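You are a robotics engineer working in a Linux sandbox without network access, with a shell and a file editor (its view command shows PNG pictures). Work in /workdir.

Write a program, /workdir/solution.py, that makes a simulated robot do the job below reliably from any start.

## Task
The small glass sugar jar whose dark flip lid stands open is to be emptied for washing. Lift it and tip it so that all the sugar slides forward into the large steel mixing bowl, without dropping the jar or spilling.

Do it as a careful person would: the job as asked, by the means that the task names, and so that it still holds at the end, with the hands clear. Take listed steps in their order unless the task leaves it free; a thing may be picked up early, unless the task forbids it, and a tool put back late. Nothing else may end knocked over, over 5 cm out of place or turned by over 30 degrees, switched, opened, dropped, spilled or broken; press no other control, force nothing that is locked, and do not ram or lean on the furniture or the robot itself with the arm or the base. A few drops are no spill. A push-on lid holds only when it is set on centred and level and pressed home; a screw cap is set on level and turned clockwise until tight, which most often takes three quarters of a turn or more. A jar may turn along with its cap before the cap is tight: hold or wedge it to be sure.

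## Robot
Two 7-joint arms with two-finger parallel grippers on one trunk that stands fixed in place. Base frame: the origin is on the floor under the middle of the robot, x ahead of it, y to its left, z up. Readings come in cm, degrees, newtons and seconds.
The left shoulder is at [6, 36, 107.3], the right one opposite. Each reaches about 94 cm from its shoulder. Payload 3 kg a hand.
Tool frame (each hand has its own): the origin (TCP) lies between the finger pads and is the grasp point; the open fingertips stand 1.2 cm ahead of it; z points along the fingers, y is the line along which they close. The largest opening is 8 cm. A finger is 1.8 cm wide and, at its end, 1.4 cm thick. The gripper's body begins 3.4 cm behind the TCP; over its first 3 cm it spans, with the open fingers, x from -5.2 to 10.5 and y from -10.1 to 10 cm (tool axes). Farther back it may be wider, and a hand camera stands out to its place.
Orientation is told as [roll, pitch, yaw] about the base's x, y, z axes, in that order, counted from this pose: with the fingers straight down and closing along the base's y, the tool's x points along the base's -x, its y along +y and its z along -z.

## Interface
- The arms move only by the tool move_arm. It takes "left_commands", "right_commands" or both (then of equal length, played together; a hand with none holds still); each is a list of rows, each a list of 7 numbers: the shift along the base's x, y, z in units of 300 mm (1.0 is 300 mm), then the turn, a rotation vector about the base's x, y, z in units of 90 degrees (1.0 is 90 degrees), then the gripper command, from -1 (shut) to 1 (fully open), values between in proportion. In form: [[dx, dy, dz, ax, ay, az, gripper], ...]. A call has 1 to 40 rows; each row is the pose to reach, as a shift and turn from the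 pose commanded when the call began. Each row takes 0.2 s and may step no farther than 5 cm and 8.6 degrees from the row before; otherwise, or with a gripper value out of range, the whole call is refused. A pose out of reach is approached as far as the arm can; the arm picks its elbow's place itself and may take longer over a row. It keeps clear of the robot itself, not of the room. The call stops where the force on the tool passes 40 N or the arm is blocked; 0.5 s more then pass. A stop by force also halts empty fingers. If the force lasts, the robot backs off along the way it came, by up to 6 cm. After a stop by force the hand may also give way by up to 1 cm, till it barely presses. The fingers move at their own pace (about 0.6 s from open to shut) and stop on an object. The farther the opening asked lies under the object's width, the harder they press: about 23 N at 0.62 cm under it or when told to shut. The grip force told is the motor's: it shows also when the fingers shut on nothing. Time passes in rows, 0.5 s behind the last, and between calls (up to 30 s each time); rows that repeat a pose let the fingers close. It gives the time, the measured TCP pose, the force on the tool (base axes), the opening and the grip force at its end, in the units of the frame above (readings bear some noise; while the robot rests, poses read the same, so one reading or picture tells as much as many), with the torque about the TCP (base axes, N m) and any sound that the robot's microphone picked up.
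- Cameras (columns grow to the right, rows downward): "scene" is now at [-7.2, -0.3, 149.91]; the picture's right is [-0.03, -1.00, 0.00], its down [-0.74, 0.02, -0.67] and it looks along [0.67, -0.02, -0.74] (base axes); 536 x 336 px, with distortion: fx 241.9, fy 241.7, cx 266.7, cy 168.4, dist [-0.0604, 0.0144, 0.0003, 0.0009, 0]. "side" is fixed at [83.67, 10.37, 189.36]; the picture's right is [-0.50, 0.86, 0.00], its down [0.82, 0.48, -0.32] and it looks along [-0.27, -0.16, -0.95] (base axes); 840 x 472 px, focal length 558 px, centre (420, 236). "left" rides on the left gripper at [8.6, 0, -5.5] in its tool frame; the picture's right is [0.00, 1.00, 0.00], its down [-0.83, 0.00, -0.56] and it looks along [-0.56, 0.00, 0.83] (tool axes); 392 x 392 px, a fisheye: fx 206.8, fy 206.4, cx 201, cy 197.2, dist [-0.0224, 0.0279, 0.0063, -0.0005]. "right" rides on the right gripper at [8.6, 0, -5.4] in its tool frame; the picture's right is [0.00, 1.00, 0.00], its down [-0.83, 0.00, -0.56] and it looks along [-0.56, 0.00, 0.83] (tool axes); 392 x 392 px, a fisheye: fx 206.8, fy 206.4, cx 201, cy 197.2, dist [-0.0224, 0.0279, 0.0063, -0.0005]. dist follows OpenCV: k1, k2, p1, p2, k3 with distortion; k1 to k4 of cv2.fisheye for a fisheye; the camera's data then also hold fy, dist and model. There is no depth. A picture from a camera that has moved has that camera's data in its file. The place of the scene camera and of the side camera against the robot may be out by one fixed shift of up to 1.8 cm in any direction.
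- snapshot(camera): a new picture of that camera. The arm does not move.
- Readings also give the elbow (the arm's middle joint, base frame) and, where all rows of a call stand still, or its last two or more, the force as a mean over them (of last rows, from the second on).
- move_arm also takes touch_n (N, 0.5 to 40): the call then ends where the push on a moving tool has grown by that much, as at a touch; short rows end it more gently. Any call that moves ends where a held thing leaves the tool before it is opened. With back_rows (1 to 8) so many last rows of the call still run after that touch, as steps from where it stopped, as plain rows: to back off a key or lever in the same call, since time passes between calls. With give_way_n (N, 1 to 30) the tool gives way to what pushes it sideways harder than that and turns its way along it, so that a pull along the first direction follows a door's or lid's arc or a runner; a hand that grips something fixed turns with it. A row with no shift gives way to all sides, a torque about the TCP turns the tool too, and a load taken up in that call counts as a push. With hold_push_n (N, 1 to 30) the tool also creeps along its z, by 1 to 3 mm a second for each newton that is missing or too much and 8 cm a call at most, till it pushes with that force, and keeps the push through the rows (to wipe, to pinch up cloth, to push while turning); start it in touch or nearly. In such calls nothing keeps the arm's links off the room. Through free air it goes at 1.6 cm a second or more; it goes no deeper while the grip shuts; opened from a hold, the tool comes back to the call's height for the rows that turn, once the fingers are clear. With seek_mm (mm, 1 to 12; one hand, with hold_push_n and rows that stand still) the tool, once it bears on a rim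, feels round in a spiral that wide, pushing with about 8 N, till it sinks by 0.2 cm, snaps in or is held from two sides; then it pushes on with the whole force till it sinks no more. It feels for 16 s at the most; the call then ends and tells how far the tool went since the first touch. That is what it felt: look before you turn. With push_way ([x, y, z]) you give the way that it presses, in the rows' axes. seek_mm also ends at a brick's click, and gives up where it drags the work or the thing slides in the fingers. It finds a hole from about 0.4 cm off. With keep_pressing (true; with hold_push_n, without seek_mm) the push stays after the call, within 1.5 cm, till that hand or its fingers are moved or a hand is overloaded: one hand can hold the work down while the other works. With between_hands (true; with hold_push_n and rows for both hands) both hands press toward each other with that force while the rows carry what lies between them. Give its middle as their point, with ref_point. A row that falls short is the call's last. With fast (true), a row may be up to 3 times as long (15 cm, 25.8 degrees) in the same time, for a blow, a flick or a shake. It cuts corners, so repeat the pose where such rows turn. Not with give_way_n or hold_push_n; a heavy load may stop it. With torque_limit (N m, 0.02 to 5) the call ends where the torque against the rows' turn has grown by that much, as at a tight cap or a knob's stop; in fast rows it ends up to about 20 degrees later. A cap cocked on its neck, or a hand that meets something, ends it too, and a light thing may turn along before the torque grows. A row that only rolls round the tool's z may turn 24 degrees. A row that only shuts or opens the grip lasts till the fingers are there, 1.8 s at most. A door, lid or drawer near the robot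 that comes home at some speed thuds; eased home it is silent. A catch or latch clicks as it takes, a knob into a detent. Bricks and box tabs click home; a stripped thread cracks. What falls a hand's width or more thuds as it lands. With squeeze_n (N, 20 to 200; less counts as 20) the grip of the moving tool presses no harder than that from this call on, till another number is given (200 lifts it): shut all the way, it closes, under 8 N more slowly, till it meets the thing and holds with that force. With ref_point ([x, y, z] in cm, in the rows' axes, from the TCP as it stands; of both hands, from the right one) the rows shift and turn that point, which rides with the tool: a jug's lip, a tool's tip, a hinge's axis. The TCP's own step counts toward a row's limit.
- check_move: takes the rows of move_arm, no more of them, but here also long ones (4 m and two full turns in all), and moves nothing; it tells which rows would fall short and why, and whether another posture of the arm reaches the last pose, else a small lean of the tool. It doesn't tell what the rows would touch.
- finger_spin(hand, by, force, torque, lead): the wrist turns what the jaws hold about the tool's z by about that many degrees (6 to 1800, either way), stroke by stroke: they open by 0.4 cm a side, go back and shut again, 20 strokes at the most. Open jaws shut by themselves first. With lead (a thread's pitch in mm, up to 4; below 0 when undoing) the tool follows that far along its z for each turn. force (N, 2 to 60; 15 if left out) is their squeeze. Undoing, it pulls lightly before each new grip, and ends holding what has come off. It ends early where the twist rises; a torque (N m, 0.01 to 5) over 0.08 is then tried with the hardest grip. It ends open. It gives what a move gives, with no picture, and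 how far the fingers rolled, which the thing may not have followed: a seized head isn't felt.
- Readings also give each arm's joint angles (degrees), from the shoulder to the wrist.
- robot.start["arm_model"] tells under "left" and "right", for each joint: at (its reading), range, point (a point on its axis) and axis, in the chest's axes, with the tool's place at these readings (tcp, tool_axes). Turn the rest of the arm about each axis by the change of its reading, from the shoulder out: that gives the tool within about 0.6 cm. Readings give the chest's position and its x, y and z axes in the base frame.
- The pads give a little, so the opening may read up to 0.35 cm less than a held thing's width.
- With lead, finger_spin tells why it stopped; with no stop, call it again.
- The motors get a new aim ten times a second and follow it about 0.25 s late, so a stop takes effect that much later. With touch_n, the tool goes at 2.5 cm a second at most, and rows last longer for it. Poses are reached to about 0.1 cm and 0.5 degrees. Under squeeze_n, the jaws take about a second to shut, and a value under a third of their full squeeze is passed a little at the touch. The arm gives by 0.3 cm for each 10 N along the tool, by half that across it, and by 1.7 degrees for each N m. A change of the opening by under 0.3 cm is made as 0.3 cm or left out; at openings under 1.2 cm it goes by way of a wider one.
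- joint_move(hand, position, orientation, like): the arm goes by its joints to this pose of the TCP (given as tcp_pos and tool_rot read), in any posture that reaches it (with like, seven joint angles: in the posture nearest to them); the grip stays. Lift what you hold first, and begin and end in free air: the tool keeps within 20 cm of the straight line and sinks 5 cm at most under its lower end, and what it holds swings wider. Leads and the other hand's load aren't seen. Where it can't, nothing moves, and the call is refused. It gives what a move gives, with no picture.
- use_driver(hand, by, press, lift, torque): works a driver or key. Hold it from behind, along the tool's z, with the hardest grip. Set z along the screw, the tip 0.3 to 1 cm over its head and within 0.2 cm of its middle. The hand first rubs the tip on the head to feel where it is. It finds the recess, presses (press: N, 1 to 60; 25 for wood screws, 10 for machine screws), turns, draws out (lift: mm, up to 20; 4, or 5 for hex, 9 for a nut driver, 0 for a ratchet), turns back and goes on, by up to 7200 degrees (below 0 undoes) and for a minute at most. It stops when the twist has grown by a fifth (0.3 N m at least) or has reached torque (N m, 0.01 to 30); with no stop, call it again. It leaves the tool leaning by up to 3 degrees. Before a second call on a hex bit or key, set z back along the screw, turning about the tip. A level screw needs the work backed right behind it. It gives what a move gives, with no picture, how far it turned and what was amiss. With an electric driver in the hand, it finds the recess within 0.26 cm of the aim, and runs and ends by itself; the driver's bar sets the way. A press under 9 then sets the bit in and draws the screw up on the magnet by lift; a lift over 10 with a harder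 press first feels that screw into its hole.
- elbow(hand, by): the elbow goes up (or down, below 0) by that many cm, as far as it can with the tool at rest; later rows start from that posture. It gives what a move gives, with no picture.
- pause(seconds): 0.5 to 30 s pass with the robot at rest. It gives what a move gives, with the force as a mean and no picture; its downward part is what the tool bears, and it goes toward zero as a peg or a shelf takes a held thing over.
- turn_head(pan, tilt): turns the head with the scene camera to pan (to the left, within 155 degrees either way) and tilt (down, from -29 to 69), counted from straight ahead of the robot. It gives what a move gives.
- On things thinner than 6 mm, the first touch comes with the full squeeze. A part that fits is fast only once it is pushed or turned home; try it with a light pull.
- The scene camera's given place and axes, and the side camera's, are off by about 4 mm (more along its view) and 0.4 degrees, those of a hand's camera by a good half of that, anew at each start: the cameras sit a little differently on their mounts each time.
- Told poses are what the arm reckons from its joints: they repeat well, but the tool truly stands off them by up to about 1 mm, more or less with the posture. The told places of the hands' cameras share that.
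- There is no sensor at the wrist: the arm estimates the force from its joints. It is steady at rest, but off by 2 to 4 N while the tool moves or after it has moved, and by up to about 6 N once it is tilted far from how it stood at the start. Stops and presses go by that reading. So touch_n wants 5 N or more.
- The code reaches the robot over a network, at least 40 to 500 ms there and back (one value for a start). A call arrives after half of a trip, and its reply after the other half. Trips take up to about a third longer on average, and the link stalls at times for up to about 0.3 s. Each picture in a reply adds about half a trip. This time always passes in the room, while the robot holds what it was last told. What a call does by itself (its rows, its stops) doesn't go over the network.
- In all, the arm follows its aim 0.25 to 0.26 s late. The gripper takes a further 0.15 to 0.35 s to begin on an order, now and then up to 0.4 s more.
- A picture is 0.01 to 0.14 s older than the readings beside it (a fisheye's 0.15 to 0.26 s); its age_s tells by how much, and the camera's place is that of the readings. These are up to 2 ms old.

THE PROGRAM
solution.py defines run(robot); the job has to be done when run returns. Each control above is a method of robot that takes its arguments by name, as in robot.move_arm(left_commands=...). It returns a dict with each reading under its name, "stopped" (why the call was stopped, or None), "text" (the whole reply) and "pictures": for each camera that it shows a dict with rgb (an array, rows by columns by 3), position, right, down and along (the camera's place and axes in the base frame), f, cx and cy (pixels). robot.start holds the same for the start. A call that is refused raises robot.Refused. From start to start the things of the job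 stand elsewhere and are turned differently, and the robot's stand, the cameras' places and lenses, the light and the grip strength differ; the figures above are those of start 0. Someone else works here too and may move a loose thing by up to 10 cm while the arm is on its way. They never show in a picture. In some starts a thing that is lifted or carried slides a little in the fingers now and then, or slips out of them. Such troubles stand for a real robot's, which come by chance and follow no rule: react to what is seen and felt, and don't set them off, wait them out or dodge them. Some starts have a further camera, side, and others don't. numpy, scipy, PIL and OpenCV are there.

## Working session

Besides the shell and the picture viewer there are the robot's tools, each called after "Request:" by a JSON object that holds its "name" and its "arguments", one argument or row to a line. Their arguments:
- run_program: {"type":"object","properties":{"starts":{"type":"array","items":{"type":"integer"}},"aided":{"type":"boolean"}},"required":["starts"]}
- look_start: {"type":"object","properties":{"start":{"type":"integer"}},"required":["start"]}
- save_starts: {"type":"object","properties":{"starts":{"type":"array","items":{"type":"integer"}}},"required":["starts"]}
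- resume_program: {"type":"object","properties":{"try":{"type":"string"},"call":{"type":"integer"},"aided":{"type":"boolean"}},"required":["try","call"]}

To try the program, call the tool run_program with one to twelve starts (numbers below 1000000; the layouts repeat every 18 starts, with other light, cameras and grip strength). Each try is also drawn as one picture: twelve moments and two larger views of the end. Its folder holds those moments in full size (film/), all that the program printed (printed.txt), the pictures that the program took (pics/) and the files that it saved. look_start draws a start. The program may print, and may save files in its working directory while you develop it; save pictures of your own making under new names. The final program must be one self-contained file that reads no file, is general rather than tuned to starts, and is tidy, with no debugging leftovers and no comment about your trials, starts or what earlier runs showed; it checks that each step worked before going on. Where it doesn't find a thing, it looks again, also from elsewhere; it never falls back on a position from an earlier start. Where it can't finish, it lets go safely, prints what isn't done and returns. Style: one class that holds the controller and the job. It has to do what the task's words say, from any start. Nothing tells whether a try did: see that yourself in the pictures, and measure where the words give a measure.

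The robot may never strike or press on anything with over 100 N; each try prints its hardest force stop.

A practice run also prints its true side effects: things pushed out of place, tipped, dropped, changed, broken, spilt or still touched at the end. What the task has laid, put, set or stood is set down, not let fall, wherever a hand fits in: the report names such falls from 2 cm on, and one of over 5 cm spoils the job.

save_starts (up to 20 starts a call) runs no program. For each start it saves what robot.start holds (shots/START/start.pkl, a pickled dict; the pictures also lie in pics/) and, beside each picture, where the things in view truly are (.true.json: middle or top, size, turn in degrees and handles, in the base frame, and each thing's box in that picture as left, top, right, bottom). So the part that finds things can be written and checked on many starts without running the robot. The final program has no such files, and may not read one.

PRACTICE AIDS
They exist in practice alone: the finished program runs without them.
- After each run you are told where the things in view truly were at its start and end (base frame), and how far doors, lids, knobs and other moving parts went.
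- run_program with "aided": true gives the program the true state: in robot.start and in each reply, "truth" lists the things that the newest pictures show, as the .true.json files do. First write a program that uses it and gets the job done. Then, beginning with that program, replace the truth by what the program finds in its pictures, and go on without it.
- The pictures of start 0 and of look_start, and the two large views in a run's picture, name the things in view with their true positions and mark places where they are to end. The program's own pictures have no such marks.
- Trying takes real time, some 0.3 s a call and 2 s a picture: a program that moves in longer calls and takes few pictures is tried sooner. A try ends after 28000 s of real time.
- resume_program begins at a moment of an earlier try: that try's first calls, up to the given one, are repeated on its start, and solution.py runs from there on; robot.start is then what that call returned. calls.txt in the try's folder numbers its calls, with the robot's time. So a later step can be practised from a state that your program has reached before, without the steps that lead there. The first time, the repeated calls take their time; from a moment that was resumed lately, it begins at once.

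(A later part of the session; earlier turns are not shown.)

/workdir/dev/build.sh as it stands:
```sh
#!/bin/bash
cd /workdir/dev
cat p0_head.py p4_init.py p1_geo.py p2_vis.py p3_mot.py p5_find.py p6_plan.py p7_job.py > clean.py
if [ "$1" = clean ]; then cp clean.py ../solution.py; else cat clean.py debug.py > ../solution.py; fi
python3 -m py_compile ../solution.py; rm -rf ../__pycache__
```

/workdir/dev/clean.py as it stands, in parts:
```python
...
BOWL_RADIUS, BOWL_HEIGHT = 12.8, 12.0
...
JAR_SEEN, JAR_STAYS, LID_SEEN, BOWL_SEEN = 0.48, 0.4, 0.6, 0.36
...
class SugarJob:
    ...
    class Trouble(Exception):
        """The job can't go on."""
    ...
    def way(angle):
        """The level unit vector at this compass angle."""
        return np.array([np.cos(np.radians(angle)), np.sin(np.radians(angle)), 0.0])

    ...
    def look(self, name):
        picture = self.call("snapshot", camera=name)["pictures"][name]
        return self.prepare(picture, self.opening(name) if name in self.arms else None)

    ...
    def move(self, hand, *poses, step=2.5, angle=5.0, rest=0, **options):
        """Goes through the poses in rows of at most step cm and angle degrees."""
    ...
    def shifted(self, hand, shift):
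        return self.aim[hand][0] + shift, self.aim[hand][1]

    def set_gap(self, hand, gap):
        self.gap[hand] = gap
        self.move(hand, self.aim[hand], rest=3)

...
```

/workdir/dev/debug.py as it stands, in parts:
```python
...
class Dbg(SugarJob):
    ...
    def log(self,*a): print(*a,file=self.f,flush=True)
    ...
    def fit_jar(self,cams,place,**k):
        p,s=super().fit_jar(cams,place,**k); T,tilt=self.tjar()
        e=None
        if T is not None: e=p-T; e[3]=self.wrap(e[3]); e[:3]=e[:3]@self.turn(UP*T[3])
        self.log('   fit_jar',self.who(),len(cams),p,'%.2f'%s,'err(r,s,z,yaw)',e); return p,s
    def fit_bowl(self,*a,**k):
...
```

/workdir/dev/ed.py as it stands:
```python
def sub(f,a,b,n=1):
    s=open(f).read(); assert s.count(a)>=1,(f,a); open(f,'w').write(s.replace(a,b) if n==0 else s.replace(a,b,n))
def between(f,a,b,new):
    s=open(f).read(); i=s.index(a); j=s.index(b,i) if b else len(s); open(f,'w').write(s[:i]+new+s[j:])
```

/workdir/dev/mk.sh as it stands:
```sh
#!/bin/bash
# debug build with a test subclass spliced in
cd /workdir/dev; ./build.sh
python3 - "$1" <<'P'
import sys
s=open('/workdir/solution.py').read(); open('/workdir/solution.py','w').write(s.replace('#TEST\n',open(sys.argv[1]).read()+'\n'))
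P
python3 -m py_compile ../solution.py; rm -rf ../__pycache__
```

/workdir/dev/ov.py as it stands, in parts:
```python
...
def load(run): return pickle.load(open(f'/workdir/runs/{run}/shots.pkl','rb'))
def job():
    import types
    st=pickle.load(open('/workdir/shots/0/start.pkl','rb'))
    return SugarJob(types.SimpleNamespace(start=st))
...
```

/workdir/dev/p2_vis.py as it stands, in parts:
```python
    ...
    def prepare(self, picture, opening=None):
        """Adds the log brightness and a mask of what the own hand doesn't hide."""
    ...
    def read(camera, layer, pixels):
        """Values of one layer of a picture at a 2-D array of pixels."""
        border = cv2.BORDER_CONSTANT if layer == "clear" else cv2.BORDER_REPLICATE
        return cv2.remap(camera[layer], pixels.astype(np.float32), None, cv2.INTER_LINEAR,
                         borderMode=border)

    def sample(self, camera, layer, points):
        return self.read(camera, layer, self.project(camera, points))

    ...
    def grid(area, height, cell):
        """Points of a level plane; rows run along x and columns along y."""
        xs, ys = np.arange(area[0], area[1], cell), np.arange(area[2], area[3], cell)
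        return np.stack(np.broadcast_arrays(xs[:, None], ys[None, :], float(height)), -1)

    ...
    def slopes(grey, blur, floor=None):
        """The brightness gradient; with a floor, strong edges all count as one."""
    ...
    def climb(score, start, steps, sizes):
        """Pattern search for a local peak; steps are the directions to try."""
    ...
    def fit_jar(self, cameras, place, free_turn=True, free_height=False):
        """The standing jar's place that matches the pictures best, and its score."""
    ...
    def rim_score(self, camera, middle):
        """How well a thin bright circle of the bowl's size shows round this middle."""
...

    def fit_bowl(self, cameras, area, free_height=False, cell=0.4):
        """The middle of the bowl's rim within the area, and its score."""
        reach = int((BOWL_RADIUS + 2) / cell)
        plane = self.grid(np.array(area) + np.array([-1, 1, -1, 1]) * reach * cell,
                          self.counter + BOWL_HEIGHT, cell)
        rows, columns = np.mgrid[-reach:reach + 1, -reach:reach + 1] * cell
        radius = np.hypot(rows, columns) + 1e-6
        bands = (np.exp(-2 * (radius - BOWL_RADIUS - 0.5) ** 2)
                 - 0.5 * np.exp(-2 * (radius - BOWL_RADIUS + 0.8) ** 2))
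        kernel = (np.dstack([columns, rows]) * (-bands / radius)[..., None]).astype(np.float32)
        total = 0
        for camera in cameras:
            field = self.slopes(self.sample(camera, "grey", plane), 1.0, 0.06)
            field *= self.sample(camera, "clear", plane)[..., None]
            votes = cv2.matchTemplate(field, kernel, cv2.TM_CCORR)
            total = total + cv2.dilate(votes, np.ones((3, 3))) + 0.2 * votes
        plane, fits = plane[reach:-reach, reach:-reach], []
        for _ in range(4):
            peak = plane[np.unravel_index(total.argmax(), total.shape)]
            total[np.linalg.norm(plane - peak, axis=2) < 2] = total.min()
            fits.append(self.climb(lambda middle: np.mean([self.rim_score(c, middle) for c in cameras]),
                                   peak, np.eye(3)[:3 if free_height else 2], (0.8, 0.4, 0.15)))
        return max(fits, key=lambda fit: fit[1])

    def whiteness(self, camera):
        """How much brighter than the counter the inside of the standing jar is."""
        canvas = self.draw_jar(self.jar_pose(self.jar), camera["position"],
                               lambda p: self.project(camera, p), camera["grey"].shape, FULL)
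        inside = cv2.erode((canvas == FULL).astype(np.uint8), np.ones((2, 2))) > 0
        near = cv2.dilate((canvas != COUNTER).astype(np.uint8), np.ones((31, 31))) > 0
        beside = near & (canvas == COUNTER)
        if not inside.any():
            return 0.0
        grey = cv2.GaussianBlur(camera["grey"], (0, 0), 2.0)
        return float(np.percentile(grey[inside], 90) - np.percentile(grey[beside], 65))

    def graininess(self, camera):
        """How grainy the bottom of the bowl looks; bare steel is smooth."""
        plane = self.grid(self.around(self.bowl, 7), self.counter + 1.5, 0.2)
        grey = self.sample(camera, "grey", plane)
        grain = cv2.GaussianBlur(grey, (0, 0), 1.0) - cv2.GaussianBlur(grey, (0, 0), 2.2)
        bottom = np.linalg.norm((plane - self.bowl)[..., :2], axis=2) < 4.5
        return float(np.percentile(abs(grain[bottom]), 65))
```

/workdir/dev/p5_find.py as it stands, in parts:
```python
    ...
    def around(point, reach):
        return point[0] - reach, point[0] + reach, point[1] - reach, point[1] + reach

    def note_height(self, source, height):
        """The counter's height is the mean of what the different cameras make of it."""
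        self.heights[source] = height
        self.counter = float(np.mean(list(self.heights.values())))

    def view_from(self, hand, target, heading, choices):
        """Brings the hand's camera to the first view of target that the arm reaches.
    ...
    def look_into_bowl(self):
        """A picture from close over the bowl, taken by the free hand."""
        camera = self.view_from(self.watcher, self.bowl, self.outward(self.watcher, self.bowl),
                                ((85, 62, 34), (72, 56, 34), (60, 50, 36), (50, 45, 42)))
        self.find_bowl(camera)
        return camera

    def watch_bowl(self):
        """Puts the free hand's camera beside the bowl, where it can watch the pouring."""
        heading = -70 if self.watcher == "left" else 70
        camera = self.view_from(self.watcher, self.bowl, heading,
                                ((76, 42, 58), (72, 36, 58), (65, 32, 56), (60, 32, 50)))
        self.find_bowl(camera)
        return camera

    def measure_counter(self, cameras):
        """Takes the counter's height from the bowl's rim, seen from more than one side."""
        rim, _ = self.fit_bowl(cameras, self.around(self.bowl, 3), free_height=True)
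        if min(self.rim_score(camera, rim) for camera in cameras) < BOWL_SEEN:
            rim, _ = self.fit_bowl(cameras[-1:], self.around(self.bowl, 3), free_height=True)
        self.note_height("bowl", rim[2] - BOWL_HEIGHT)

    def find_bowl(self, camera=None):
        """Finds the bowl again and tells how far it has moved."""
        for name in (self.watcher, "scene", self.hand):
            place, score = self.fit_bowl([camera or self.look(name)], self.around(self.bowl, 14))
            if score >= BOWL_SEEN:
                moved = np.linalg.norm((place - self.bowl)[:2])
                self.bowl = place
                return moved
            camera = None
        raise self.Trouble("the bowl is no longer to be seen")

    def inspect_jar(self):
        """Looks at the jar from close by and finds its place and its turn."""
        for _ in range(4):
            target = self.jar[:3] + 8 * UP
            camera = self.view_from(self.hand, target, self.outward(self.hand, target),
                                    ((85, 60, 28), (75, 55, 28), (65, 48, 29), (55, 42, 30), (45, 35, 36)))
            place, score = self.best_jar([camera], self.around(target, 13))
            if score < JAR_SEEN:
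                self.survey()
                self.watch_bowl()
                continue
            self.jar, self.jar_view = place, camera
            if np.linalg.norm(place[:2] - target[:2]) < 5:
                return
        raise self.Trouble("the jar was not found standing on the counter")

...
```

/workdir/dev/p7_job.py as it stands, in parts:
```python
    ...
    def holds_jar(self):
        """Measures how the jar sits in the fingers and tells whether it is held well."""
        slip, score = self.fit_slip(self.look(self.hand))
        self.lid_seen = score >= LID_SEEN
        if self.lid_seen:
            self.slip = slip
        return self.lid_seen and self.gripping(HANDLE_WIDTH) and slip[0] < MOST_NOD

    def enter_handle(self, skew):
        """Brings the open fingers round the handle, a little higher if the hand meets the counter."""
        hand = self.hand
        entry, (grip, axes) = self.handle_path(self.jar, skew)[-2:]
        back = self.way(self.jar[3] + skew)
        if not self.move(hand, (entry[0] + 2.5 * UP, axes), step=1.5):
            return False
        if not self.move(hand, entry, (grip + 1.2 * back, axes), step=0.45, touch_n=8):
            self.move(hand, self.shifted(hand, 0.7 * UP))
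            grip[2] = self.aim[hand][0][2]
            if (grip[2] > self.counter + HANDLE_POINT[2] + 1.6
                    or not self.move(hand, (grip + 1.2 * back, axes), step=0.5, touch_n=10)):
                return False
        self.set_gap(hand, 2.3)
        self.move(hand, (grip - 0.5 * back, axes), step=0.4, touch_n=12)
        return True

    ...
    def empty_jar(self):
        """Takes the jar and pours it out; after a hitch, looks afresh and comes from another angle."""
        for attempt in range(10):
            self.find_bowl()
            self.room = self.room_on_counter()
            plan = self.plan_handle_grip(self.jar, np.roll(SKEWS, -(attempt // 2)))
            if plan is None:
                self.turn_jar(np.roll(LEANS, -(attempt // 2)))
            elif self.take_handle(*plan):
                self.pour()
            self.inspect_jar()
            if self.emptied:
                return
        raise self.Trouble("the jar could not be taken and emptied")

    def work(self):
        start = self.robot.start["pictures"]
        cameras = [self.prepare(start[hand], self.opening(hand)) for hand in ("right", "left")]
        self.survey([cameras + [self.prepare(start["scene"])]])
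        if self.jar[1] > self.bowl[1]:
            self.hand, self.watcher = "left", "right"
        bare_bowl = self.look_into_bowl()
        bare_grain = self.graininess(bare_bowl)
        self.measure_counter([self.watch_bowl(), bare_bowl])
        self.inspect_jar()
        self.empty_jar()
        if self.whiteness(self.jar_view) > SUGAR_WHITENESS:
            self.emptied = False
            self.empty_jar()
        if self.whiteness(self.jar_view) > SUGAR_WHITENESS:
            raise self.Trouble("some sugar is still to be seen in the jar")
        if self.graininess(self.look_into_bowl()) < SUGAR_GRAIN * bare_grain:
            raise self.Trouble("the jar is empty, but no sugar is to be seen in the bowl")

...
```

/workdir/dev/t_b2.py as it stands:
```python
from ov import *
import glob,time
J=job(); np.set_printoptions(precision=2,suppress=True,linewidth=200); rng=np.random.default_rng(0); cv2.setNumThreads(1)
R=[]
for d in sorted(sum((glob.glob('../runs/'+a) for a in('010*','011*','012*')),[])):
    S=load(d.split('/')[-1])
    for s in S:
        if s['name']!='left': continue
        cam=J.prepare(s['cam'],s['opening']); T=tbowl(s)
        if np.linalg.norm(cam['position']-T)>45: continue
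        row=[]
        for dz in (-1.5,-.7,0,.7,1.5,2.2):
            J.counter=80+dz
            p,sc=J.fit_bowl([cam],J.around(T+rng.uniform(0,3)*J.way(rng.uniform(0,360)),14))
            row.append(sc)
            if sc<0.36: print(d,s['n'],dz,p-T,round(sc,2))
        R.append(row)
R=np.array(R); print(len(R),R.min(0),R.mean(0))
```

```bash
cd /workdir/dev; python3 - <<'E'
from ed import *
between('p2_vis.py','    def fit_bowl(','    def whiteness(','''    def rim_candidates(self, cameras, area, height, cell=0.4, count=4):
        """The likeliest middles of a circle of the rim's size at this height."""
        reach = int((BOWL_RADIUS + 2) / cell)
        plane = self.grid(np.array(area) + np.array([-1, 1, -1, 1]) * reach * cell, height, cell)
        rows, columns = np.mgrid[-reach:reach + 1, -reach:reach + 1] * cell
        radius = np.hypot(rows, columns) + 1e-6
        bands = (np.exp(-2 * (radius - BOWL_RADIUS - 0.5) ** 2)
                 - 0.5 * np.exp(-2 * (radius - BOWL_RADIUS + 0.8) ** 2))
        kernel = (np.dstack([columns, rows]) * (-bands / radius)[..., None]).astype(np.float32)
        total = 0
        for camera in cameras:
            field = self.slopes(self.sample(camera, "grey", plane), 1.0, 0.06)
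            field *= self.sample(camera, "clear", plane)[..., None]
            votes = cv2.matchTemplate(field, kernel, cv2.TM_CCORR)
            total = total + cv2.dilate(votes, np.ones((3, 3))) + 0.2 * votes
        plane, found = plane[reach:-reach, reach:-reach], []
        for _ in range(count):
            found.append(plane[np.unravel_index(total.argmax(), total.shape)])
            total[np.linalg.norm(plane - found[-1], axis=2) < 2] = total.min()
        return found

    def fit_bowl(self, cameras, area, free_height=False):
        """The middle of the bowl's rim within the area, and its score."""
        def score(middle):
            return np.mean([self.rim_score(camera, middle) for camera in cameras])

        steps, lifts = (np.eye(3), (-1.5, 0, 1.5)) if free_height else (np.eye(3)[:2], (0,))
        starts = [middle for lift in lifts
                  for middle in self.rim_candidates(cameras, area, self.counter + BOWL_HEIGHT + lift)]
        return max((self.climb(score, start, steps, (0.8, 0.4, 0.15)) for start in starts),
                   key=lambda fit: fit[1])

''')
sub('p5_find.py','''((85, 62, 34), (72, 56, 34), (60, 50, 36), (50, 45, 42)))
        self.find_bowl(camera)''','''((85, 62, 34), (72, 56, 34), (60, 50, 36), (50, 45, 42)))
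        self.find_bowl(camera, free_height=True)''')
between('p5_find.py','    def find_bowl(','    def inspect_jar(','''    def find_bowl(self, camera=None, free_height=False):
        """Finds the bowl again and tells how far it has moved."""
        for name in (self.watcher, "scene", self.hand):
            cameras = [camera or self.look(name)]
            place, score = self.fit_bowl(cameras, self.around(self.bowl, 14), free_height)
            if score >= BOWL_SEEN:
                moved = np.linalg.norm((place - self.bowl)[:2])
                self.bowl = place
                return moved
            camera, free_height = None, False
        raise self.Trouble("the bowl is no longer to be seen")

''')
sub('p7_job.py','self.move(hand, (grip - 0.5 * back, axes), step=0.4, touch_n=12)','self.move(hand, (grip - 1.0 * back, axes), step=0.4, touch_n=12)')
sub('t_b2.py','''rng.uniform(0,3)*J.way(rng.uniform(0,360)),14))''','''rng.uniform(0,10)*J.way(rng.uniform(0,360)),14),True); E.append(p-T)''')
sub('t_b2.py','R=[]','R=[];E=[]')
E
echo 'E=np.array(E); print(E.mean(0),E.std(0),abs(E).max(0))' >> t_b2.py; ./build.sh; time python3 t_b2.py
```

```text
51 [0.61 0.61 0.61 0.6  0.61 0.54] [0.77 0.78 0.78 0.78 0.78 0.77]
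[ 0.06  0.06 -0.21] [0.28 0.27 0.38] [0.75 1.01 1.25]
real	0m22.768s
user	0m22.368s
sys	0m0.120s
```

```bash
cd /workdir/dev; cat > t_h2.py <<'E'
from ov import *
import glob,re
J=job(); np.set_printoptions(precision=2,suppress=True,linewidth=200); cv2.setNumThreads(1)
R=[]
for d in sorted(sum((glob.glob('../runs/'+a) for a in('010*','011*','012*','013*')),[])):
    S=load(d.split('/')[-1]); L=open(d+'/log.txt').read()
    ov=float(re.search(r'fit_bowl \[ *\S+ +\S+ +([\d.]+)',L).group(1))-12
    J.counter=ov
    ls=[s for s in S if s['name']=='left']
    c0,c1=[J.prepare(s['cam'],s['opening']) for s in ls[:2]]
    B=np.array(S[2]['bowl'])
    if np.linalg.norm(c0['position']-B)>45: c0,c1=c1,c0
    close,s0=J.fit_bowl([c0],J.around(B,5),True)
    side,s1=J.fit_bowl([c1],J.around(B,5),True)
    two,s2=J.fit_bowl([c0,c1],J.around(B,3),True)
    js=[s for s in S if s['who'].startswith('jar_stays')]; ins=[s for s in S if 'inspect_jar' in s['who'] and s['name']=='right']
    k=[i for i,s in enumerate(S) if s['who'].startswith('holds_jar')][0]
    last=[s for s in S[:k] if s['who'].startswith('jar_stays')][-1]; top=[s for s in S[:k] if 'inspect_jar' in s['who'] and s['name']=='right'][-1]
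    J.emptied=False
    pj,sj=J.fit_jar([J.prepare(s['cam'],s['opening']) for s in (last,top)],np.array(last['jar']),free_height=True)
    R.append([ov,close[2]-12,side[2]-12,two[2]-12,pj[2]])
R=np.array(R)-80; print(R.T); print('mean',R.mean(0),'std',R.std(0)); print(np.corrcoef(R.T))
for cols in ((0,3,4),(0,1,4),(1,4),(0,1,3,4),(0,1)):
    m=R[:,cols].mean(1); print(cols,'%.2f %.2f  %.2f %.2f'%(m.mean(),m.std(),m.min(),m.max()))
E
python3 t_h2.py
```

```text
[[ 0.6   0.2   0.   -0.2  -0.2  -0.2   0.2   0.5   0.   -0.2   0.4  -0.2   0.    0.5   0.   -0.6   0.4  -0.2   0.    0.4   0.    0.3   0.4   0.2   0.   -0.4   0.3   0.2   0.2  -0.2 ]
 [ 0.45 -0.05  0.25  0.35  0.9   0.5   0.35  0.6  -0.5   0.6   0.4   0.35  0.    0.35  0.15 -0.3   0.4   0.35 -0.15  0.3  -0.15 -0.6   0.3   0.35 -0.25 -0.9  -0.55 -0.05  0.2   0.1 ]
 [ 1.    1.1   1.2   0.5   0.35  0.55  0.6   0.5  -0.15 -0.05  0.4   0.1   0.15  0.9   0.15  0.2   0.25 -0.2   1.35 -0.65  0.   -0.8  -0.35  0.9   0.    0.15  0.3   0.65  0.9  -0.6 ]
 [ 1.   -0.05  1.1  -0.05  0.35  0.35  0.5   0.5  -0.3   0.1   0.4   0.55  0.15  0.25  0.15  0.5   0.05  0.35  0.15 -0.5  -0.3  -0.55 -0.5   0.2   0.05 -0.8   0.7   1.3   0.05 -0.5 ]
 [ 0.31  0.17  0.31  0.01  0.63  0.57 -0.62  0.13 -0.14  0.58  0.09  0.21  0.71 -0.11  0.07  0.13  0.29  0.16  0.65  0.27  0.58 -0.64  0.56 -0.06  0.49 -0.2   0.68  0.6   0.13  0.25]]
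mean [0.08 0.12 0.31 0.17 0.23] std [0.29 0.4  0.54 0.49 0.35]
[[ 1.    0.21  0.17  0.14 -0.1 ]
 [ 0.21  1.    0.22  0.35  0.2 ]
 [ 0.17  0.22  1.    0.59  0.1 ]
 [ 0.14  0.35  0.59  1.    0.25]
 [-0.1   0.2   0.1   0.25  1.  ]]
(0, 3, 4) 0.16 0.25  -0.47 0.70
(0, 1, 4) 0.14 0.22  -0.50 0.45
(1, 4) 0.18 0.29  -0.62 0.77
(0, 1, 3, 4) 0.15 0.24  -0.58 0.59
(0, 1) 0.10 0.27  -0.65 0.55
```

```bash
cd /workdir/dev; python3 - <<'E'
from ed import *
between('p5_find.py','    def measure_counter(','    def find_bowl(','')
sub('p5_find.py','''        self.find_bowl(camera, free_height=True)
''','''        self.find_bowl(camera, free_height=True)
        self.note_height("bowl", self.bowl[2] - BOWL_HEIGHT)
''')
between('p5_find.py','        camera = self.view_from(self.watcher, self.bowl, heading,','    def find_bowl(','''        self.find_bowl(self.view_from(self.watcher, self.bowl, heading,
                                      ((76, 42, 58), (72, 36, 58), (65, 32, 56), (60, 32, 50))))

''')
between('p7_job.py','        bare_bowl = self.look_into_bowl()','        self.inspect_jar()\n        self.empty_jar()','''        bare_grain = self.graininess(self.look_into_bowl())
        self.watch_bowl()
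''')
E
./build.sh; grep -n "watch_bowl" -A8 p5_find.py | sed -n 1,14p; cat x_lean.py
```

```text
62:    def watch_bowl(self):
63-        """Puts the free hand's camera beside the bowl, where it can watch the pouring."""
64-        heading = -70 if self.watcher == "left" else 70
65-        self.find_bowl(self.view_from(self.watcher, self.bowl, heading,
66-                                      ((76, 42, 58), (72, 36, 58), (65, 32, 56), (60, 32, 50))))
67-
68-    def find_bowl(self, camera=None, free_height=False):
69-        """Finds the bowl again and tells how far it has moved."""
70-        for name in (self.watcher, "scene", self.hand):
--
89:                self.watch_bowl()
90-                continue
91-            self.jar, self.jar_view = place, camera
92-            if np.linalg.norm(place[:2] - target[:2]) < 5:
class Dbg(Dbg):
    forced=0
    def plan_turn(self,lean):
        return super().plan_turn({0:24,12:12,24:0}[lean])
    def plan_handle_grip(self,place,skews=None):
        if skews is None:
            sg=1 if int(self.robot.start['right_tcp_pos'][0]*10)%2 else -1
            skews=(15*sg,-15*sg,8,-8,0)
        return super().plan_handle_grip(place,skews)
```

```bash
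cd /workdir/dev; cat > x_inj.py <<'E'
class Dbg(Dbg):
    done=set()
    def once(self,k):
        if k in self.done: return False
        self.done.add(k); self.log('NOTE inject',k); return True
    def rnd(self): 
        if not hasattr(self,'rng'): self.rng=np.random.default_rng(int(abs(sum(self.robot.start['right_tcp_pos']))*100))
        return self.way(self.rng.uniform(0,360))
    def survey(self,first=()):
        if self.once('survey'): first=()
        return super().survey(first)
    def inspect_jar(self):
        if self.once('jar before inspect'): self.jar=self.jar+np.r_[9*self.rnd(),30]
        super().inspect_jar()
        if self.once('jar after inspect'): self.jar=self.jar+np.r_[8*self.rnd(),15]
    def carry(self,*poses,**k):
        if k.get('step')==0.5 and self.once('slip out'):
            self.move(self.hand,*poses,step=0.5); self.set_gap(self.hand,3.5); self.move(self.hand,self.shifted(self.hand,-3*self.aim[self.hand][1][:,2]));  self.set_gap(self.hand,0.0)
            return self.holds_jar()
        return super().carry(*poses,**k)
    def plan_pour(self):
        if self.once('bowl before carry'): self.bowl=self.bowl+9*self.rnd()
        return super().plan_pour()
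E
./mk.sh x_inj.py
```

```text
(no output)
```

Request:
{"name": "run_program", "arguments": {
  "starts": [33,38,40],
  "aided": true
}}

```text
start 33: the program ran to its end; ended at 180 s after 125 calls; force stops 1, the hardest at 40 N; side effects: none; picture: runs/014_start33/film.png
truly, at the start (base frame, cm): glass sugar jar middle [88.0, -30.6, 84.5], turned 158.0 degrees; steel mixing bowl middle [77.0, 18.0, 86.2], turned -90.0 degrees; sugar jar lid middle [84.6, -29.3, 92.9], turned to 85.0 degrees (shut 0.0, open 85.0)
truly, at the end (base frame, cm): glass sugar jar middle [88.8, -31.2, 84.5], turned 158.0 degrees; steel mixing bowl middle [77.0, 18.0, 86.2], turned -90.0 degrees; sugar jar lid middle [85.5, -29.8, 92.9], turned to 84.5 degrees (shut 0.0, open 85.0); induction plate heat dial middle [96.4, -31.0, 83.7], turned to 210.0 degrees (shut 210.0, open 0.0); ginger root middle [93.5, -48.0, 81.1], turned -10.0 degrees; dial middle [95.0, -56.0, 84.8], turned to 0.0 degrees (shut 0.0, open 355.0); wok middle [116.7, -27.8, 93.1], turned -82.0 degrees; pepper mill's head middle [105.0, -60.0, 94.7], turned to 0.0 degrees (shut 0.0, open 360.0); kitchen timer middle [95.0, -56.0, 81.7], turned -100.0 degrees; induction plate middle [114.0, -23.0, 83.2], turned -90.0 degrees; garlic bulb middle [93.5, -3.5, 82.6], turned -70.0 degrees; pepper mill middle [105.0, -60.0, 86.1], turned -90.0 degrees; tomato middle [95.6, 13.7, 82.6]; small sauce bowl middle [94.5, -67.0, 82.5], turned -120.0 degrees
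truly, parts that move: sugar jar lid turns from 0 (shut) to 85 (open) degrees: 85 at the start, 84.4 to 85 on the way, 84.5 at the end; induction plate heat dial turns from 210 (shut) to 0 (open) degrees: 210 at the start, 209.7 to 210 on the way, 210 at the end; dial turns from 0 (shut) to 355 (open) degrees: 0 at the start, 0 to 0 on the way, 0 at the end; pepper mill's head turns from 0 (shut) to 360 (open) degrees: 0 at the start, 0 to 0 on the way, 0 at the end; kitchen scale tare button slides from 0 (shut) to 2 (open) mm: -0 at the start, -0 to -0 on the way, -0 at the end; top drawer slides from 0 (shut) to 475 (open) mm: 0 at the start, 0 to 0 on the way, 0 at the end
Done: the sugar is in the bowl and the empty jar stands on the counter.

start 38: the program ran to its end; ended at 215 s after 151 calls; force stops 0; side effects: none; picture: runs/014_start38/film.png
truly, at the start (base frame, cm): glass sugar jar middle [72.4, -27.0, 84.5], turned -4.0 degrees; steel mixing bowl middle [77.0, 13.0, 86.2], turned -90.0 degrees
truly, at the end (base frame, cm): glass sugar jar middle [79.8, -30.4, 84.5], turned 140.0 degrees; steel mixing bowl middle [77.0, 13.0, 86.2], turned -90.0 degrees; sugar jar lid middle [78.2, -29.1, 92.8], turned to 63.7 degrees (shut 0.0, open 85.0); induction plate heat dial middle [96.4, -36.0, 83.7], turned to 210.0 degrees (shut 210.0, open 0.0); garlic bulb middle [93.5, -8.5, 82.6], turned -70.0 degrees; ginger root middle [93.5, -53.0, 81.1], turned -10.0 degrees; dial middle [95.0, -61.0, 84.8], turned to 0.0 degrees (shut 0.0, open 355.0); tomato middle [95.6, 8.7, 82.6]; tomato middle [95.2, -1.2, 82.6]; wok middle [116.7, -32.8, 93.1], turned -82.0 degrees; kitchen timer middle [95.0, -61.0, 81.7], turned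 -100.0 degrees
truly, parts that move: sugar jar lid turns from 0 (shut) to 85 (open) degrees: 85 at the start, 63.7 to 85 on the way, 63.7 at the end; kitchen scale tare button slides from 0 (shut) to 2 (open) mm: -0 at the start, -0 to -0 on the way, -0 at the end; induction plate heat dial turns from 210 (shut) to 0 (open) degrees: 210 at the start, 210 to 210 on the way, 210 at the end; dial turns from 0 (shut) to 355 (open) degrees: 0 at the start, 0 to 0 on the way, 0 at the end; pepper mill's head turns from 0 (shut) to 360 (open) degrees: 0 at the start, 0 to 0 on the way, 0 at the end; left pan cupboard door turns from 0 (shut) to 108 (open) degrees: 0 at the start, 0 to 0 on the way, 0 at the end; top drawer slides from 0 (shut) to 475 (open) mm: 0 at the start, 0 to 0 on the way, 0 at the end
Done: the sugar is in the bowl and the empty jar stands on the counter.

start 40: the program ran to its end; ended at 37 s after 22 calls; force stops 0; side effects: none; picture: runs/014_start40/film.png
truly, at the start (base frame, cm): glass sugar jar middle [91.5, -35.8, 84.5], turned -114.0 degrees; steel mixing bowl middle [78.9, 14.2, 86.2], turned -89.0 degrees
truly, at the end (base frame, cm): glass sugar jar middle [91.5, -35.8, 84.5], turned -114.0 degrees; steel mixing bowl middle [78.9, 14.2, 86.2], turned -89.0 degrees; sugar jar lid middle [90.1, -39.1, 92.9], turned to 85.0 degrees (shut 0.0, open 85.0); induction plate heat dial middle [101.4, -36.0, 83.7], turned to 210.0 degrees (shut 210.0, open 0.0); ginger root middle [98.5, -53.0, 81.1], turned -10.0 degrees; dial middle [100.0, -61.0, 84.8], turned to 0.0 degrees (shut 0.0, open 355.0); wok middle [121.7, -32.8, 93.1], turned -82.0 degrees; garlic bulb middle [98.5, -8.5, 82.6], turned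 -70.0 degrees; kitchen timer middle [100.0, -61.0, 81.7], turned -100.0 degrees; pepper mill's head middle [110.0, -65.0, 94.7], turned to 0.0 degrees (shut 0.0, open 360.0); induction plate middle [119.0, -28.0, 83.2], turned -90.0 degrees; pepper mill middle [110.0, -65.0, 86.1], turned -90.0 degrees; tomato middle [100.2, -1.2, 82.6]
truly, parts that move: sugar jar lid turns from 0 (shut) to 85 (open) degrees: 85 at the start, 85 to 85 on the way, 85 at the end; induction plate heat dial turns from 210 (shut) to 0 (open) degrees: 210 at the start, 210 to 210 on the way, 210 at the end; dial turns from 0 (shut) to 355 (open) degrees: 0 at the start, 0 to 0 on the way, 0 at the end; pepper mill's head turns from 0 (shut) to 360 (open) degrees: 0 at the start, 0 to 0 on the way, 0 at the end
Not done: neither the handle nor the collar of the jar can be reached
```

```bash
cd /workdir/dev; f(){ sed -e 's/ q \[[^]]*\]//' -e 's/err(r,s,z,yaw)/e/' -e 's/<take_handle<take_handle/<th/' $1 | grep -v "fit_bowl\|fit_jar jar_stays\S* 2\|best_jar.* 0\.[0-3][0-9] e" | cut -c1-210; }; f ../runs/014_start33/log.txt | sed -n 1,125p
```

```text
NOTE inject survey
1 2.0 joint r travel<view_from<overviews<survey<survey [ 51.8 -28.  123.7] F [2.0, 1.4, -0.3] o 8.0 0.1 
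2 2.8 move_ r travel<view_from<overviews<survey [ 51.8 -28.  123.6] F [2.0, 1.4, -0.3] o 8.0 0.1 
4 4.2 joint l travel<view_from<overviews<survey<survey [ 51.7  28.  123.7] F [-0.6, 0.0, -0.8] o 8.0 0.2 
5 5.0 move_ l travel<view_from<overviews<survey [ 51.7  28.  123.7] F [-0.8, 0.1, -0.7] o 8.0 0.2 
   fit_jar survey<survey 1 [ 89.  -31.3  80.7 158. ] 0.59 e [0.5 0.3 0.7 0. ]
   fit_jar survey<survey 1 [ 89.  -31.1  80.7 157. ] 0.72 e [ 0.5  0.1  0.7 -1. ]
   fit_jar survey<survey 1 [ 89.4 -31.9  80.7 160. ] 0.64 e [-0.1  0.7  0.7  2. ]
9 13.0 joint l travel<view_from<look_into_bowl [ 69.7  19.5 118.1] F [-0.6, 0.1, 0.0] o 8.0 0.1 
10 13.8 move_ l travel<view_from<look_into_bowl [ 69.7  19.5 118.1] F [-0.7, 0.3, 0.1] o 8.0 0.0 
   grain 0.0070 counter 80.65
12 16.8 joint l travel<view_from<watch_bowl [ 65.6  49.7 128.3] F [-0.7, 0.7, 0.5] o 8.0 0.0 
13 17.6 move_ l travel<view_from<watch_bowl [ 65.6  49.6 128.3] F [-0.6, 0.4, 0.7] o 8.0 0.1 
NOTE inject jar before inspect
15 20.8 joint r travel<view_from<inspect_jar<inspect_jar [ 85.5 -36.2 112.7] F [1.4, 1.3, -0.1] o 8.0 0.1 
16 21.8 move_ r travel<view_from<inspect_jar<inspect_jar [ 87.  -36.2 109. ] F [1.6, 1.5, 0.0] o 8.0 0.0 
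   fit_jar best_jar<inspect_jar<inspect_jar 1 [ 88.9 -31.2  80.7 158. ] 0.66 e [0.6 0.2 0.7 0. ]
   fit_jar best_jar<inspect_jar<inspect_jar 1 [ 89.  -31.3  80.7 -34. ] 0.43 e [  0.5   0.3   0.7 168. ]
18 23.9 move_ r travel<view_from<inspect_jar<inspect_jar [ 85.5 -36.2 112.6] F [1.2, 2.1, -1.5] o 8.0 0.0 
19 25.6 joint r travel<view_from<inspect_jar<inspect_jar [ 82.1 -31.6 112.7] F [1.7, 0.5, -0.4] o 8.0 0.0 
20 26.7 move_ r travel<view_from<inspect_jar<inspect_jar [ 83.9 -31.5 108.3] F [1.0, 1.1, -0.8] o 8.0 0.1 
   fit_jar best_jar<inspect_jar<inspect_jar 1 [ 88.9 -31.2  80.7 159. ] 0.64 e [0.6 0.2 0.7 1. ]
NOTE inject jar after inspect
   take_handle skew 0 {'overview': np.float64(80.7), 'bowl': np.float64(80.6)}
23 28.8 move_ r travel<th<empty_jar [ 82.2 -31.6 112.7] F [1.0, 0.7, -0.6] o 4.48 0.1 
24 32.7 joint r travel<th<empty_jar [ 78.4 -25.4 113.3] F [4.0, 2.9, -0.1] o 4.48 0.0 
25 33.5 move_ r travel<th<empty_jar [ 78.5 -25.4 113.3] F [4.0, 2.9, -0.3] o 4.48 0.1 
26 34.3 move_ r take_handle<take_handle<empty_jar [ 78.5 -25.4 113.3] F [3.9, 2.8, -0.2] o 4.48 0.0 
   fit_jar jar_stays<all_stays<th< 1 [ 97.4 -28.7  80.7 174. ] 0.13 e [-6.4 -5.3  0.7 16. ]
29 38.7 joint r travel<view_from<inspect_jar<inspect_jar<emp [ 85.1 -28.3 112.7] F [1.6, 1.8, -0.8] o 4.48 0.1 
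30 39.7 move_ r travel<view_from<inspect_jar<inspect_jar [ 86.6 -28.2 109. ] F [2.1, 2.6, -0.6] o 4.48 0.1 
   fit_jar best_jar<inspect_jar<inspect_jar<empty_jar 1 [ 89.  -31.2  80.7 158. ] 0.56 e [0.5 0.2 0.7 0. ]
32 41.6 move_ r travel<view_from<inspect_jar<inspect_jar [ 85.1 -28.3 112.7] F [1.9, 1.2, -1.4] o 4.48 0.0 
33 43.2 joint r travel<view_from<inspect_jar<inspect_jar<emp [ 82.3 -31.6 112.7] F [0.6, 0.8, -0.7] o 4.48 0.0 
34 44.2 move_ r travel<view_from<inspect_jar<inspect_jar [ 84.  -31.5 108.2] F [1.6, 0.7, -0.2] o 4.48 0.0 
   fit_jar best_jar<inspect_jar<inspect_jar<empty_jar 1 [ 89.1 -31.2  80.7 158. ] 0.63 e [0.4 0.2 0.7 0. ]
   take_handle skew 0 {'overview': np.float64(80.7), 'bowl': np.float64(80.6)}
37 46.2 move_ r travel<th<empty_jar [ 82.2 -31.6 112.6] F [0.5, 0.8, -1.2] o 4.48 0.0 
38 49.7 joint r travel<th<empty_jar [ 72.8 -24.6 113.4] F [3.4, 0.8, 0.2] o 4.48 0.2 
39 50.5 move_ r travel<th<empty_jar [ 72.9 -24.6 113.4] F [3.3, 0.8, 0.2] o 4.48 0.1 
40 51.3 move_ r take_handle<take_handle<empty_jar [ 72.9 -24.6 113.4] F [3.3, 0.8, 0.2] o 4.48 0.1 
   fit_jar jar_stays<all_stays<th< 1 [ 89.1 -31.1  80.7 158. ] 0.58 e [0.4 0.1 0.7 0. ]
43 54.0 move_ r take_handle<take_handle<empty_jar [ 72.  -24.2  94.4] F [3.0, 2.8, 0.7] o 4.48 0.0 
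   fit_jar jar_stays<all_stays<th< 1 [ 89.1 -31.1  80.7 158. ] 0.66 e [0.4 0.1 0.7 0. ]
46 55.7 move_ r take_handle<take_handle<empty_jar [ 76.1 -25.9  91.3] F [2.1, 2.4, -0.9] o 4.48 0.0 
   fit_jar jar_stays<all_stays<th< 1 [ 89.2 -31.2  80.6 158. ] 0.69 e [0.4 0.1 0.6 0. ]
49 57.6 move_ r enter_handle<th<empty_j [ 79.9 -27.4  87.9] F [2.7, 3.8, 0.7] o 4.48 0.1 
50 61.1 move_ r enter_handle<th<empty_j [ 82.9 -28.6  85.4] F [2.5, 2.7, -1.2] o 4.48 0.1 
51 63.3 move_ r set_gap<enter_handle<th [ 82.9 -28.7  85.4] F [2.4, 2.8, -1.2] o 2.32 0.0 
52 65.1 move_ r enter_handle<th<empty_j [ 84.9 -29.4  85.4] F [1.9, 3.6, 1.7] o 2.32 0.1 
53 66.9 move_ r set_gap<th<empty_jar [ 85.  -29.4  85.4] F [2.7, 4.2, -0.1] o 1.36 39.8 
   ## slip [-6.3  0.7  1.2] 0.82 open 1.36 true-model centre [ 0.4  0.  -0.4] tilt true 0 model 6 lid 85.0 
NOTE inject slip out
55 69.0 move_ r carry<pour<empty_jar [ 85.  -29.5  87.3] F [3.2, 1.7, -4.8] o 1.36 39.5 
56 70.8 move_ r set_gap<carry<pour<empty_jar [ 85.  -29.5  87.4] F [3.3, 3.2, -0.4] o 3.52 0.1 
57 71.8 move_ r carry<pour<empty_jar [ 82.3 -28.4  88.2] F [3.4, 2.6, 0.2] o 3.52 0.0 
58 73.6 move_ r set_gap<carry<pour<empty_jar [ 82.3 -28.4  88.2] F [4.1, 2.9, 1.0] o 0.0 28.0 
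   ## slip [27.3  1.2  1.2] 0.63 open 0.0 true-model centre [-4.1  0.1  1.4] tilt true 0 model 27 lid 85.0 
60 75.6 move_ r put_back<pour<empty_jar [ 82.6 -28.5  88.3] F [1.1, 3.0, -0.6] o 0.0 26.8 STOP stopped in row 4 (right hand): the force on the tool changed by as much as was asked; the commanded pose now l
61 77.4 move_ r set_gap<let_go<put_back<pour [ 82.7 -28.5  88.2] F [2.4, 2.4, -0.5] o 4.52 0.1 
62 79.2 move_ r let_go<put_back<pour<empty_jar [ 75.5 -25.6  90.4] F [2.7, 2.3, 0.5] o 4.52 0.1 
63 81.2 move_ r travel<view_from<inspect_jar<inspect_jar [ 66.7 -26.9 112.6] F [2.7, 2.9, -0.1] o 4.52 0.0 
64 84.8 joint r travel<view_from<inspect_jar<inspect_jar<emp [ 82.4 -31.6 112.7] F [0.7, -0.5, 0.6] o 4.52 0.0 
65 86.0 move_ r travel<view_from<inspect_jar<inspect_jar [ 84.2 -31.5 108.3] F [1.8, -0.4, -0.8] o 4.52 0.0 
   fit_jar best_jar<inspect_jar<inspect_jar<empty_jar 1 [ 89.7 -31.8  80.6 156. ] 0.59 e [0.5 0.3 0.6 0. ]
   take_handle skew 8 {'overview': np.float64(80.7), 'bowl': np.float64(80.6), 'jar': np.float64(80.61)}
68 88.1 move_ r travel<th<empty_jar [ 82.4 -31.5 112.7] F [1.7, 1.1, -0.8] o 4.52 0.1 
69 91.7 joint r travel<th<empty_jar [ 73.2 -26.2 113.4] F [2.7, 1.9, -0.3] o 4.52 0.1 
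70 92.5 move_ r travel<th<empty_jar [ 73.1 -26.3 113.4] F [3.1, 2.1, 0.0] o 4.52 0.1 
71 93.3 move_ r take_handle<take_handle<empty_jar [ 73.1 -26.3 113.4] F [3.0, 2.0, 0.1] o 4.52 0.0 
   fit_jar jar_stays<all_stays<th< 1 [ 89.9 -31.7  80.6 156. ] 0.48 e [0.4 0.1 0.6 0. ]
74 96.1 move_ r take_handle<take_handle<empty_jar [ 72.3 -25.7  94.3] F [3.1, 1.9, 0.1] o 4.52 0.2 
   fit_jar jar_stays<all_stays<th< 1 [ 90.  -31.8  80.6 155. ] 0.64 e [ 0.2  0.2  0.6 -1. ]
77 97.8 move_ r take_handle<take_handle<empty_jar [ 76.7 -27.   91.4] F [2.2, 1.9, 0.2] o 4.52 0.0 
   fit_jar jar_stays<all_stays<th< 1 [ 89.8 -31.8  80.6 155. ] 0.66 e [ 0.4  0.2  0.6 -1. ]
80 99.8 move_ r enter_handle<th<empty_j [ 80.4 -28.4  87.8] F [3.4, 3.0, 0.9] o 4.52 0.1 
81 103.1 move_ r enter_handle<th<empty_j [ 83.6 -29.3  85.3] F [1.8, 2.4, -0.7] o 4.52 0.1 
82 104.9 move_ r set_gap<enter_handle<th [ 83.6 -29.3  85.4] F [2.0, 2.7, -1.4] o 2.32 0.0 
83 106.7 move_ r enter_handle<th<empty_j [ 85.5 -29.8  85.4] F [-6.0, 3.5, 1.6] o 2.36 0.8 
84 107.8 move_ r set_gap<th<empty_jar [ 85.4 -29.9  85.4] F [1.7, 3.0, 0.5] o 1.32 38.9 STOP stopped in row 1 (right hand): the force on the tool passed its limit at 40 N (the readings are from after the
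   ## slip [-4.8  0.6 -4.4] 0.85 open 1.32 true-model centre [ 0.3  0.1 -0.4] tilt true 0 model 5 lid 85.0 
86 110.0 move_ r carry<carry<pour<empty_jar [ 85.4 -29.8  87.3] F [3.8, 2.6, -4.9] o 1.32 38.5 
   ## slip [-5.1  0.6 -4.4] 0.86 open 1.32 true-model centre [ 0.3 -0.  -0.5] tilt true 0 model 5 lid 85.0 
89 113.4 move_ r carry<carry<pour<empty_jar [ 85.4 -29.8 101.3] F [3.6, 1.7, -3.3] o 1.32 38.5 
   ## slip [-4.8  0.5 -3.8] 0.89 open 1.32 true-model centre [ 0.3  0.  -0.4] tilt true 0 model 4 lid 85.0 
NOTE inject bowl before carry
92 check every row is in reach
   plan_pour (np.float64(-15.0), 3)
93 120.8 move_ r carry<carry<empty_over_bowl<pour [ 63.2  15.8 100.2] F [3.1, 1.7, -2.9] o 1.32 39.1 
   ## slip [-5.1  0.7 -5. ] 0.83 open 1.32 true-model centre [ 0.4 -0.1 -0.4] tilt true 5 model 0 lid 85.0 
97 check right hand would fall short: row 1, 2, 3, 4, 5, 6, 7, 8, 9, 10, 11, 12, 13, 14, 15, 16 (row 1: the arm is stretched; sho
98 check every row is in reach
   plan_pour (np.float64(-25.0), 3)
99 123.7 move_ r carry<carry<empty_over_bowl<pour [ 66.4  22.8 100.3] F [2.5, 1.6, -4.3] o 1.32 39.4 
   ## slip [-4.5  0.5 -4.4] 0.85 open 1.32 true-model centre [ 0.3 -0.  -0.5] tilt true 5 model 1 lid 85.0 
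102 127.6 move_ r carry<carry<tip<empty_over_bowl [ 66.5  22.4 104.5] F [2.0, 1.6, -4.2] o 1.32 38.8 
   ## slip [-4.8  0.6 -5.6] 0.89 open 1.32 true-model centre [ 0.3 -0.  -0.5] tilt true 44 model 39 lid 85.0 
105 131.9 move_ r carry<carry<tip<tip_out [ 69.1  19.1 104.7] F [2.4, 2.1, -4.2] o 1.32 38.4 
   ## slip [-4.2  0.4 -5.6] 1.04 open 1.32 true-model centre [ 0.3 -0.  -0.5] tilt true 84 model 80 lid 84.8 
107 139.0 move_ r carry<carry<tip<tip_out [ 75.1  11.3 106.7] F [6.1, 1.1, 1.0] o 1.32 38.9 
   ## slip [-3.6  0.2 -4.4] 1.14 open 1.32 true-model centre [ 0.3  0.  -0.7] tilt true 153 model 150 lid 84.6 
109 142.4 pause r tip_out<empty_over_bowl<pour<empty_jar [ 75.1  11.3 106.7] F [6.1, 1.1, 0.8] o 1.32 39.0 
110 149.2 move_ r carry<carry<tip<empty_over_bowl [66.3 22.8 99.8] F [3.0, 2.6, -2.1] o 1.32 38.7 
   ## slip [-3.9  0.5 -3.2] 0.78 open 1.32 true-model centre [ 0.3  0.1 -0.4] tilt true 4 model 0 lid 84.4 
112 157.0 move_ r carry<carry<put_back<pour [ 85.5 -29.8 101.3] F [3.0, 2.7, -2.7] o 1.32 39.2 
   ## slip [-4.2  0.5 -3.8] 0.89 open 1.32 true-model centre [ 0.3  0.  -0.4] tilt true 1 model 4 lid 84.5 
114 160.3 move_ r put_back<pour<empty_jar [ 85.5 -29.9  86.9] F [2.4, 4.1, -0.9] o 1.32 39.1 
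115 162.5 move_ r put_back<pour<empty_jar [ 85.4 -29.8  85.5] F [-0.7, 2.1, 1.8] o 1.32 38.9 
116 163.8 move_ r feel_down<put_back<pour<empty_jar [ 85.4 -29.8  85.4] F [0.1, 1.5, 1.0] o 1.32 38.5 STOP stopped in row 3 (right hand): the force on the tool changed by as much as was asked; the commanded pos
117 166.4 move_ r set_gap<let_go<put_back<pour [ 85.4 -29.8  85.4] F [3.2, 1.5, 0.7] o 4.52 0.0 
118 168.2 move_ r let_go<put_back<pour<empty_jar [ 78.1 -27.8  87.4] F [4.8, 2.4, -0.9] o 4.52 0.1 
119 170.5 move_ r travel<view_from<inspect_jar<inspect_jar [ 68.  -28.9 112.6] F [2.0, 1.8, 0.2] o 4.52 0.2 
120 174.3 joint r travel<view_from<inspect_jar<inspect_jar<emp [ 83.1 -32.1 112.6] F [1.2, -0.3, 0.1] o 4.52 0.1 
121 175.2 move_ r travel<view_from<inspect_jar<inspect_jar [ 84.9 -32.  108.3] F [0.4, 1.5, 0.2] o 4.52 0.0 
   fit_jar best_jar<inspect_jar<inspect_jar<empty_jar 1 [ 89.9 -31.7  80.6 159. ] 0.58 e [0.4 0.1 0.6 1. ]
   whiteness 0.04
   whiteness 0.04
123 179.1 joint l travel<view_from<look_into_bowl [ 69.8  19.7 118. ] F [-0.5, 0.7, 0.1] o 8.0 0.1 
124 179.8 move_ l travel<view_from<look_into_bowl [ 69.8  19.8 118. ] F [-0.4, 0.7, 0.6] o 8.0 0.2 
   grain 0.0197 counter 80.61
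```

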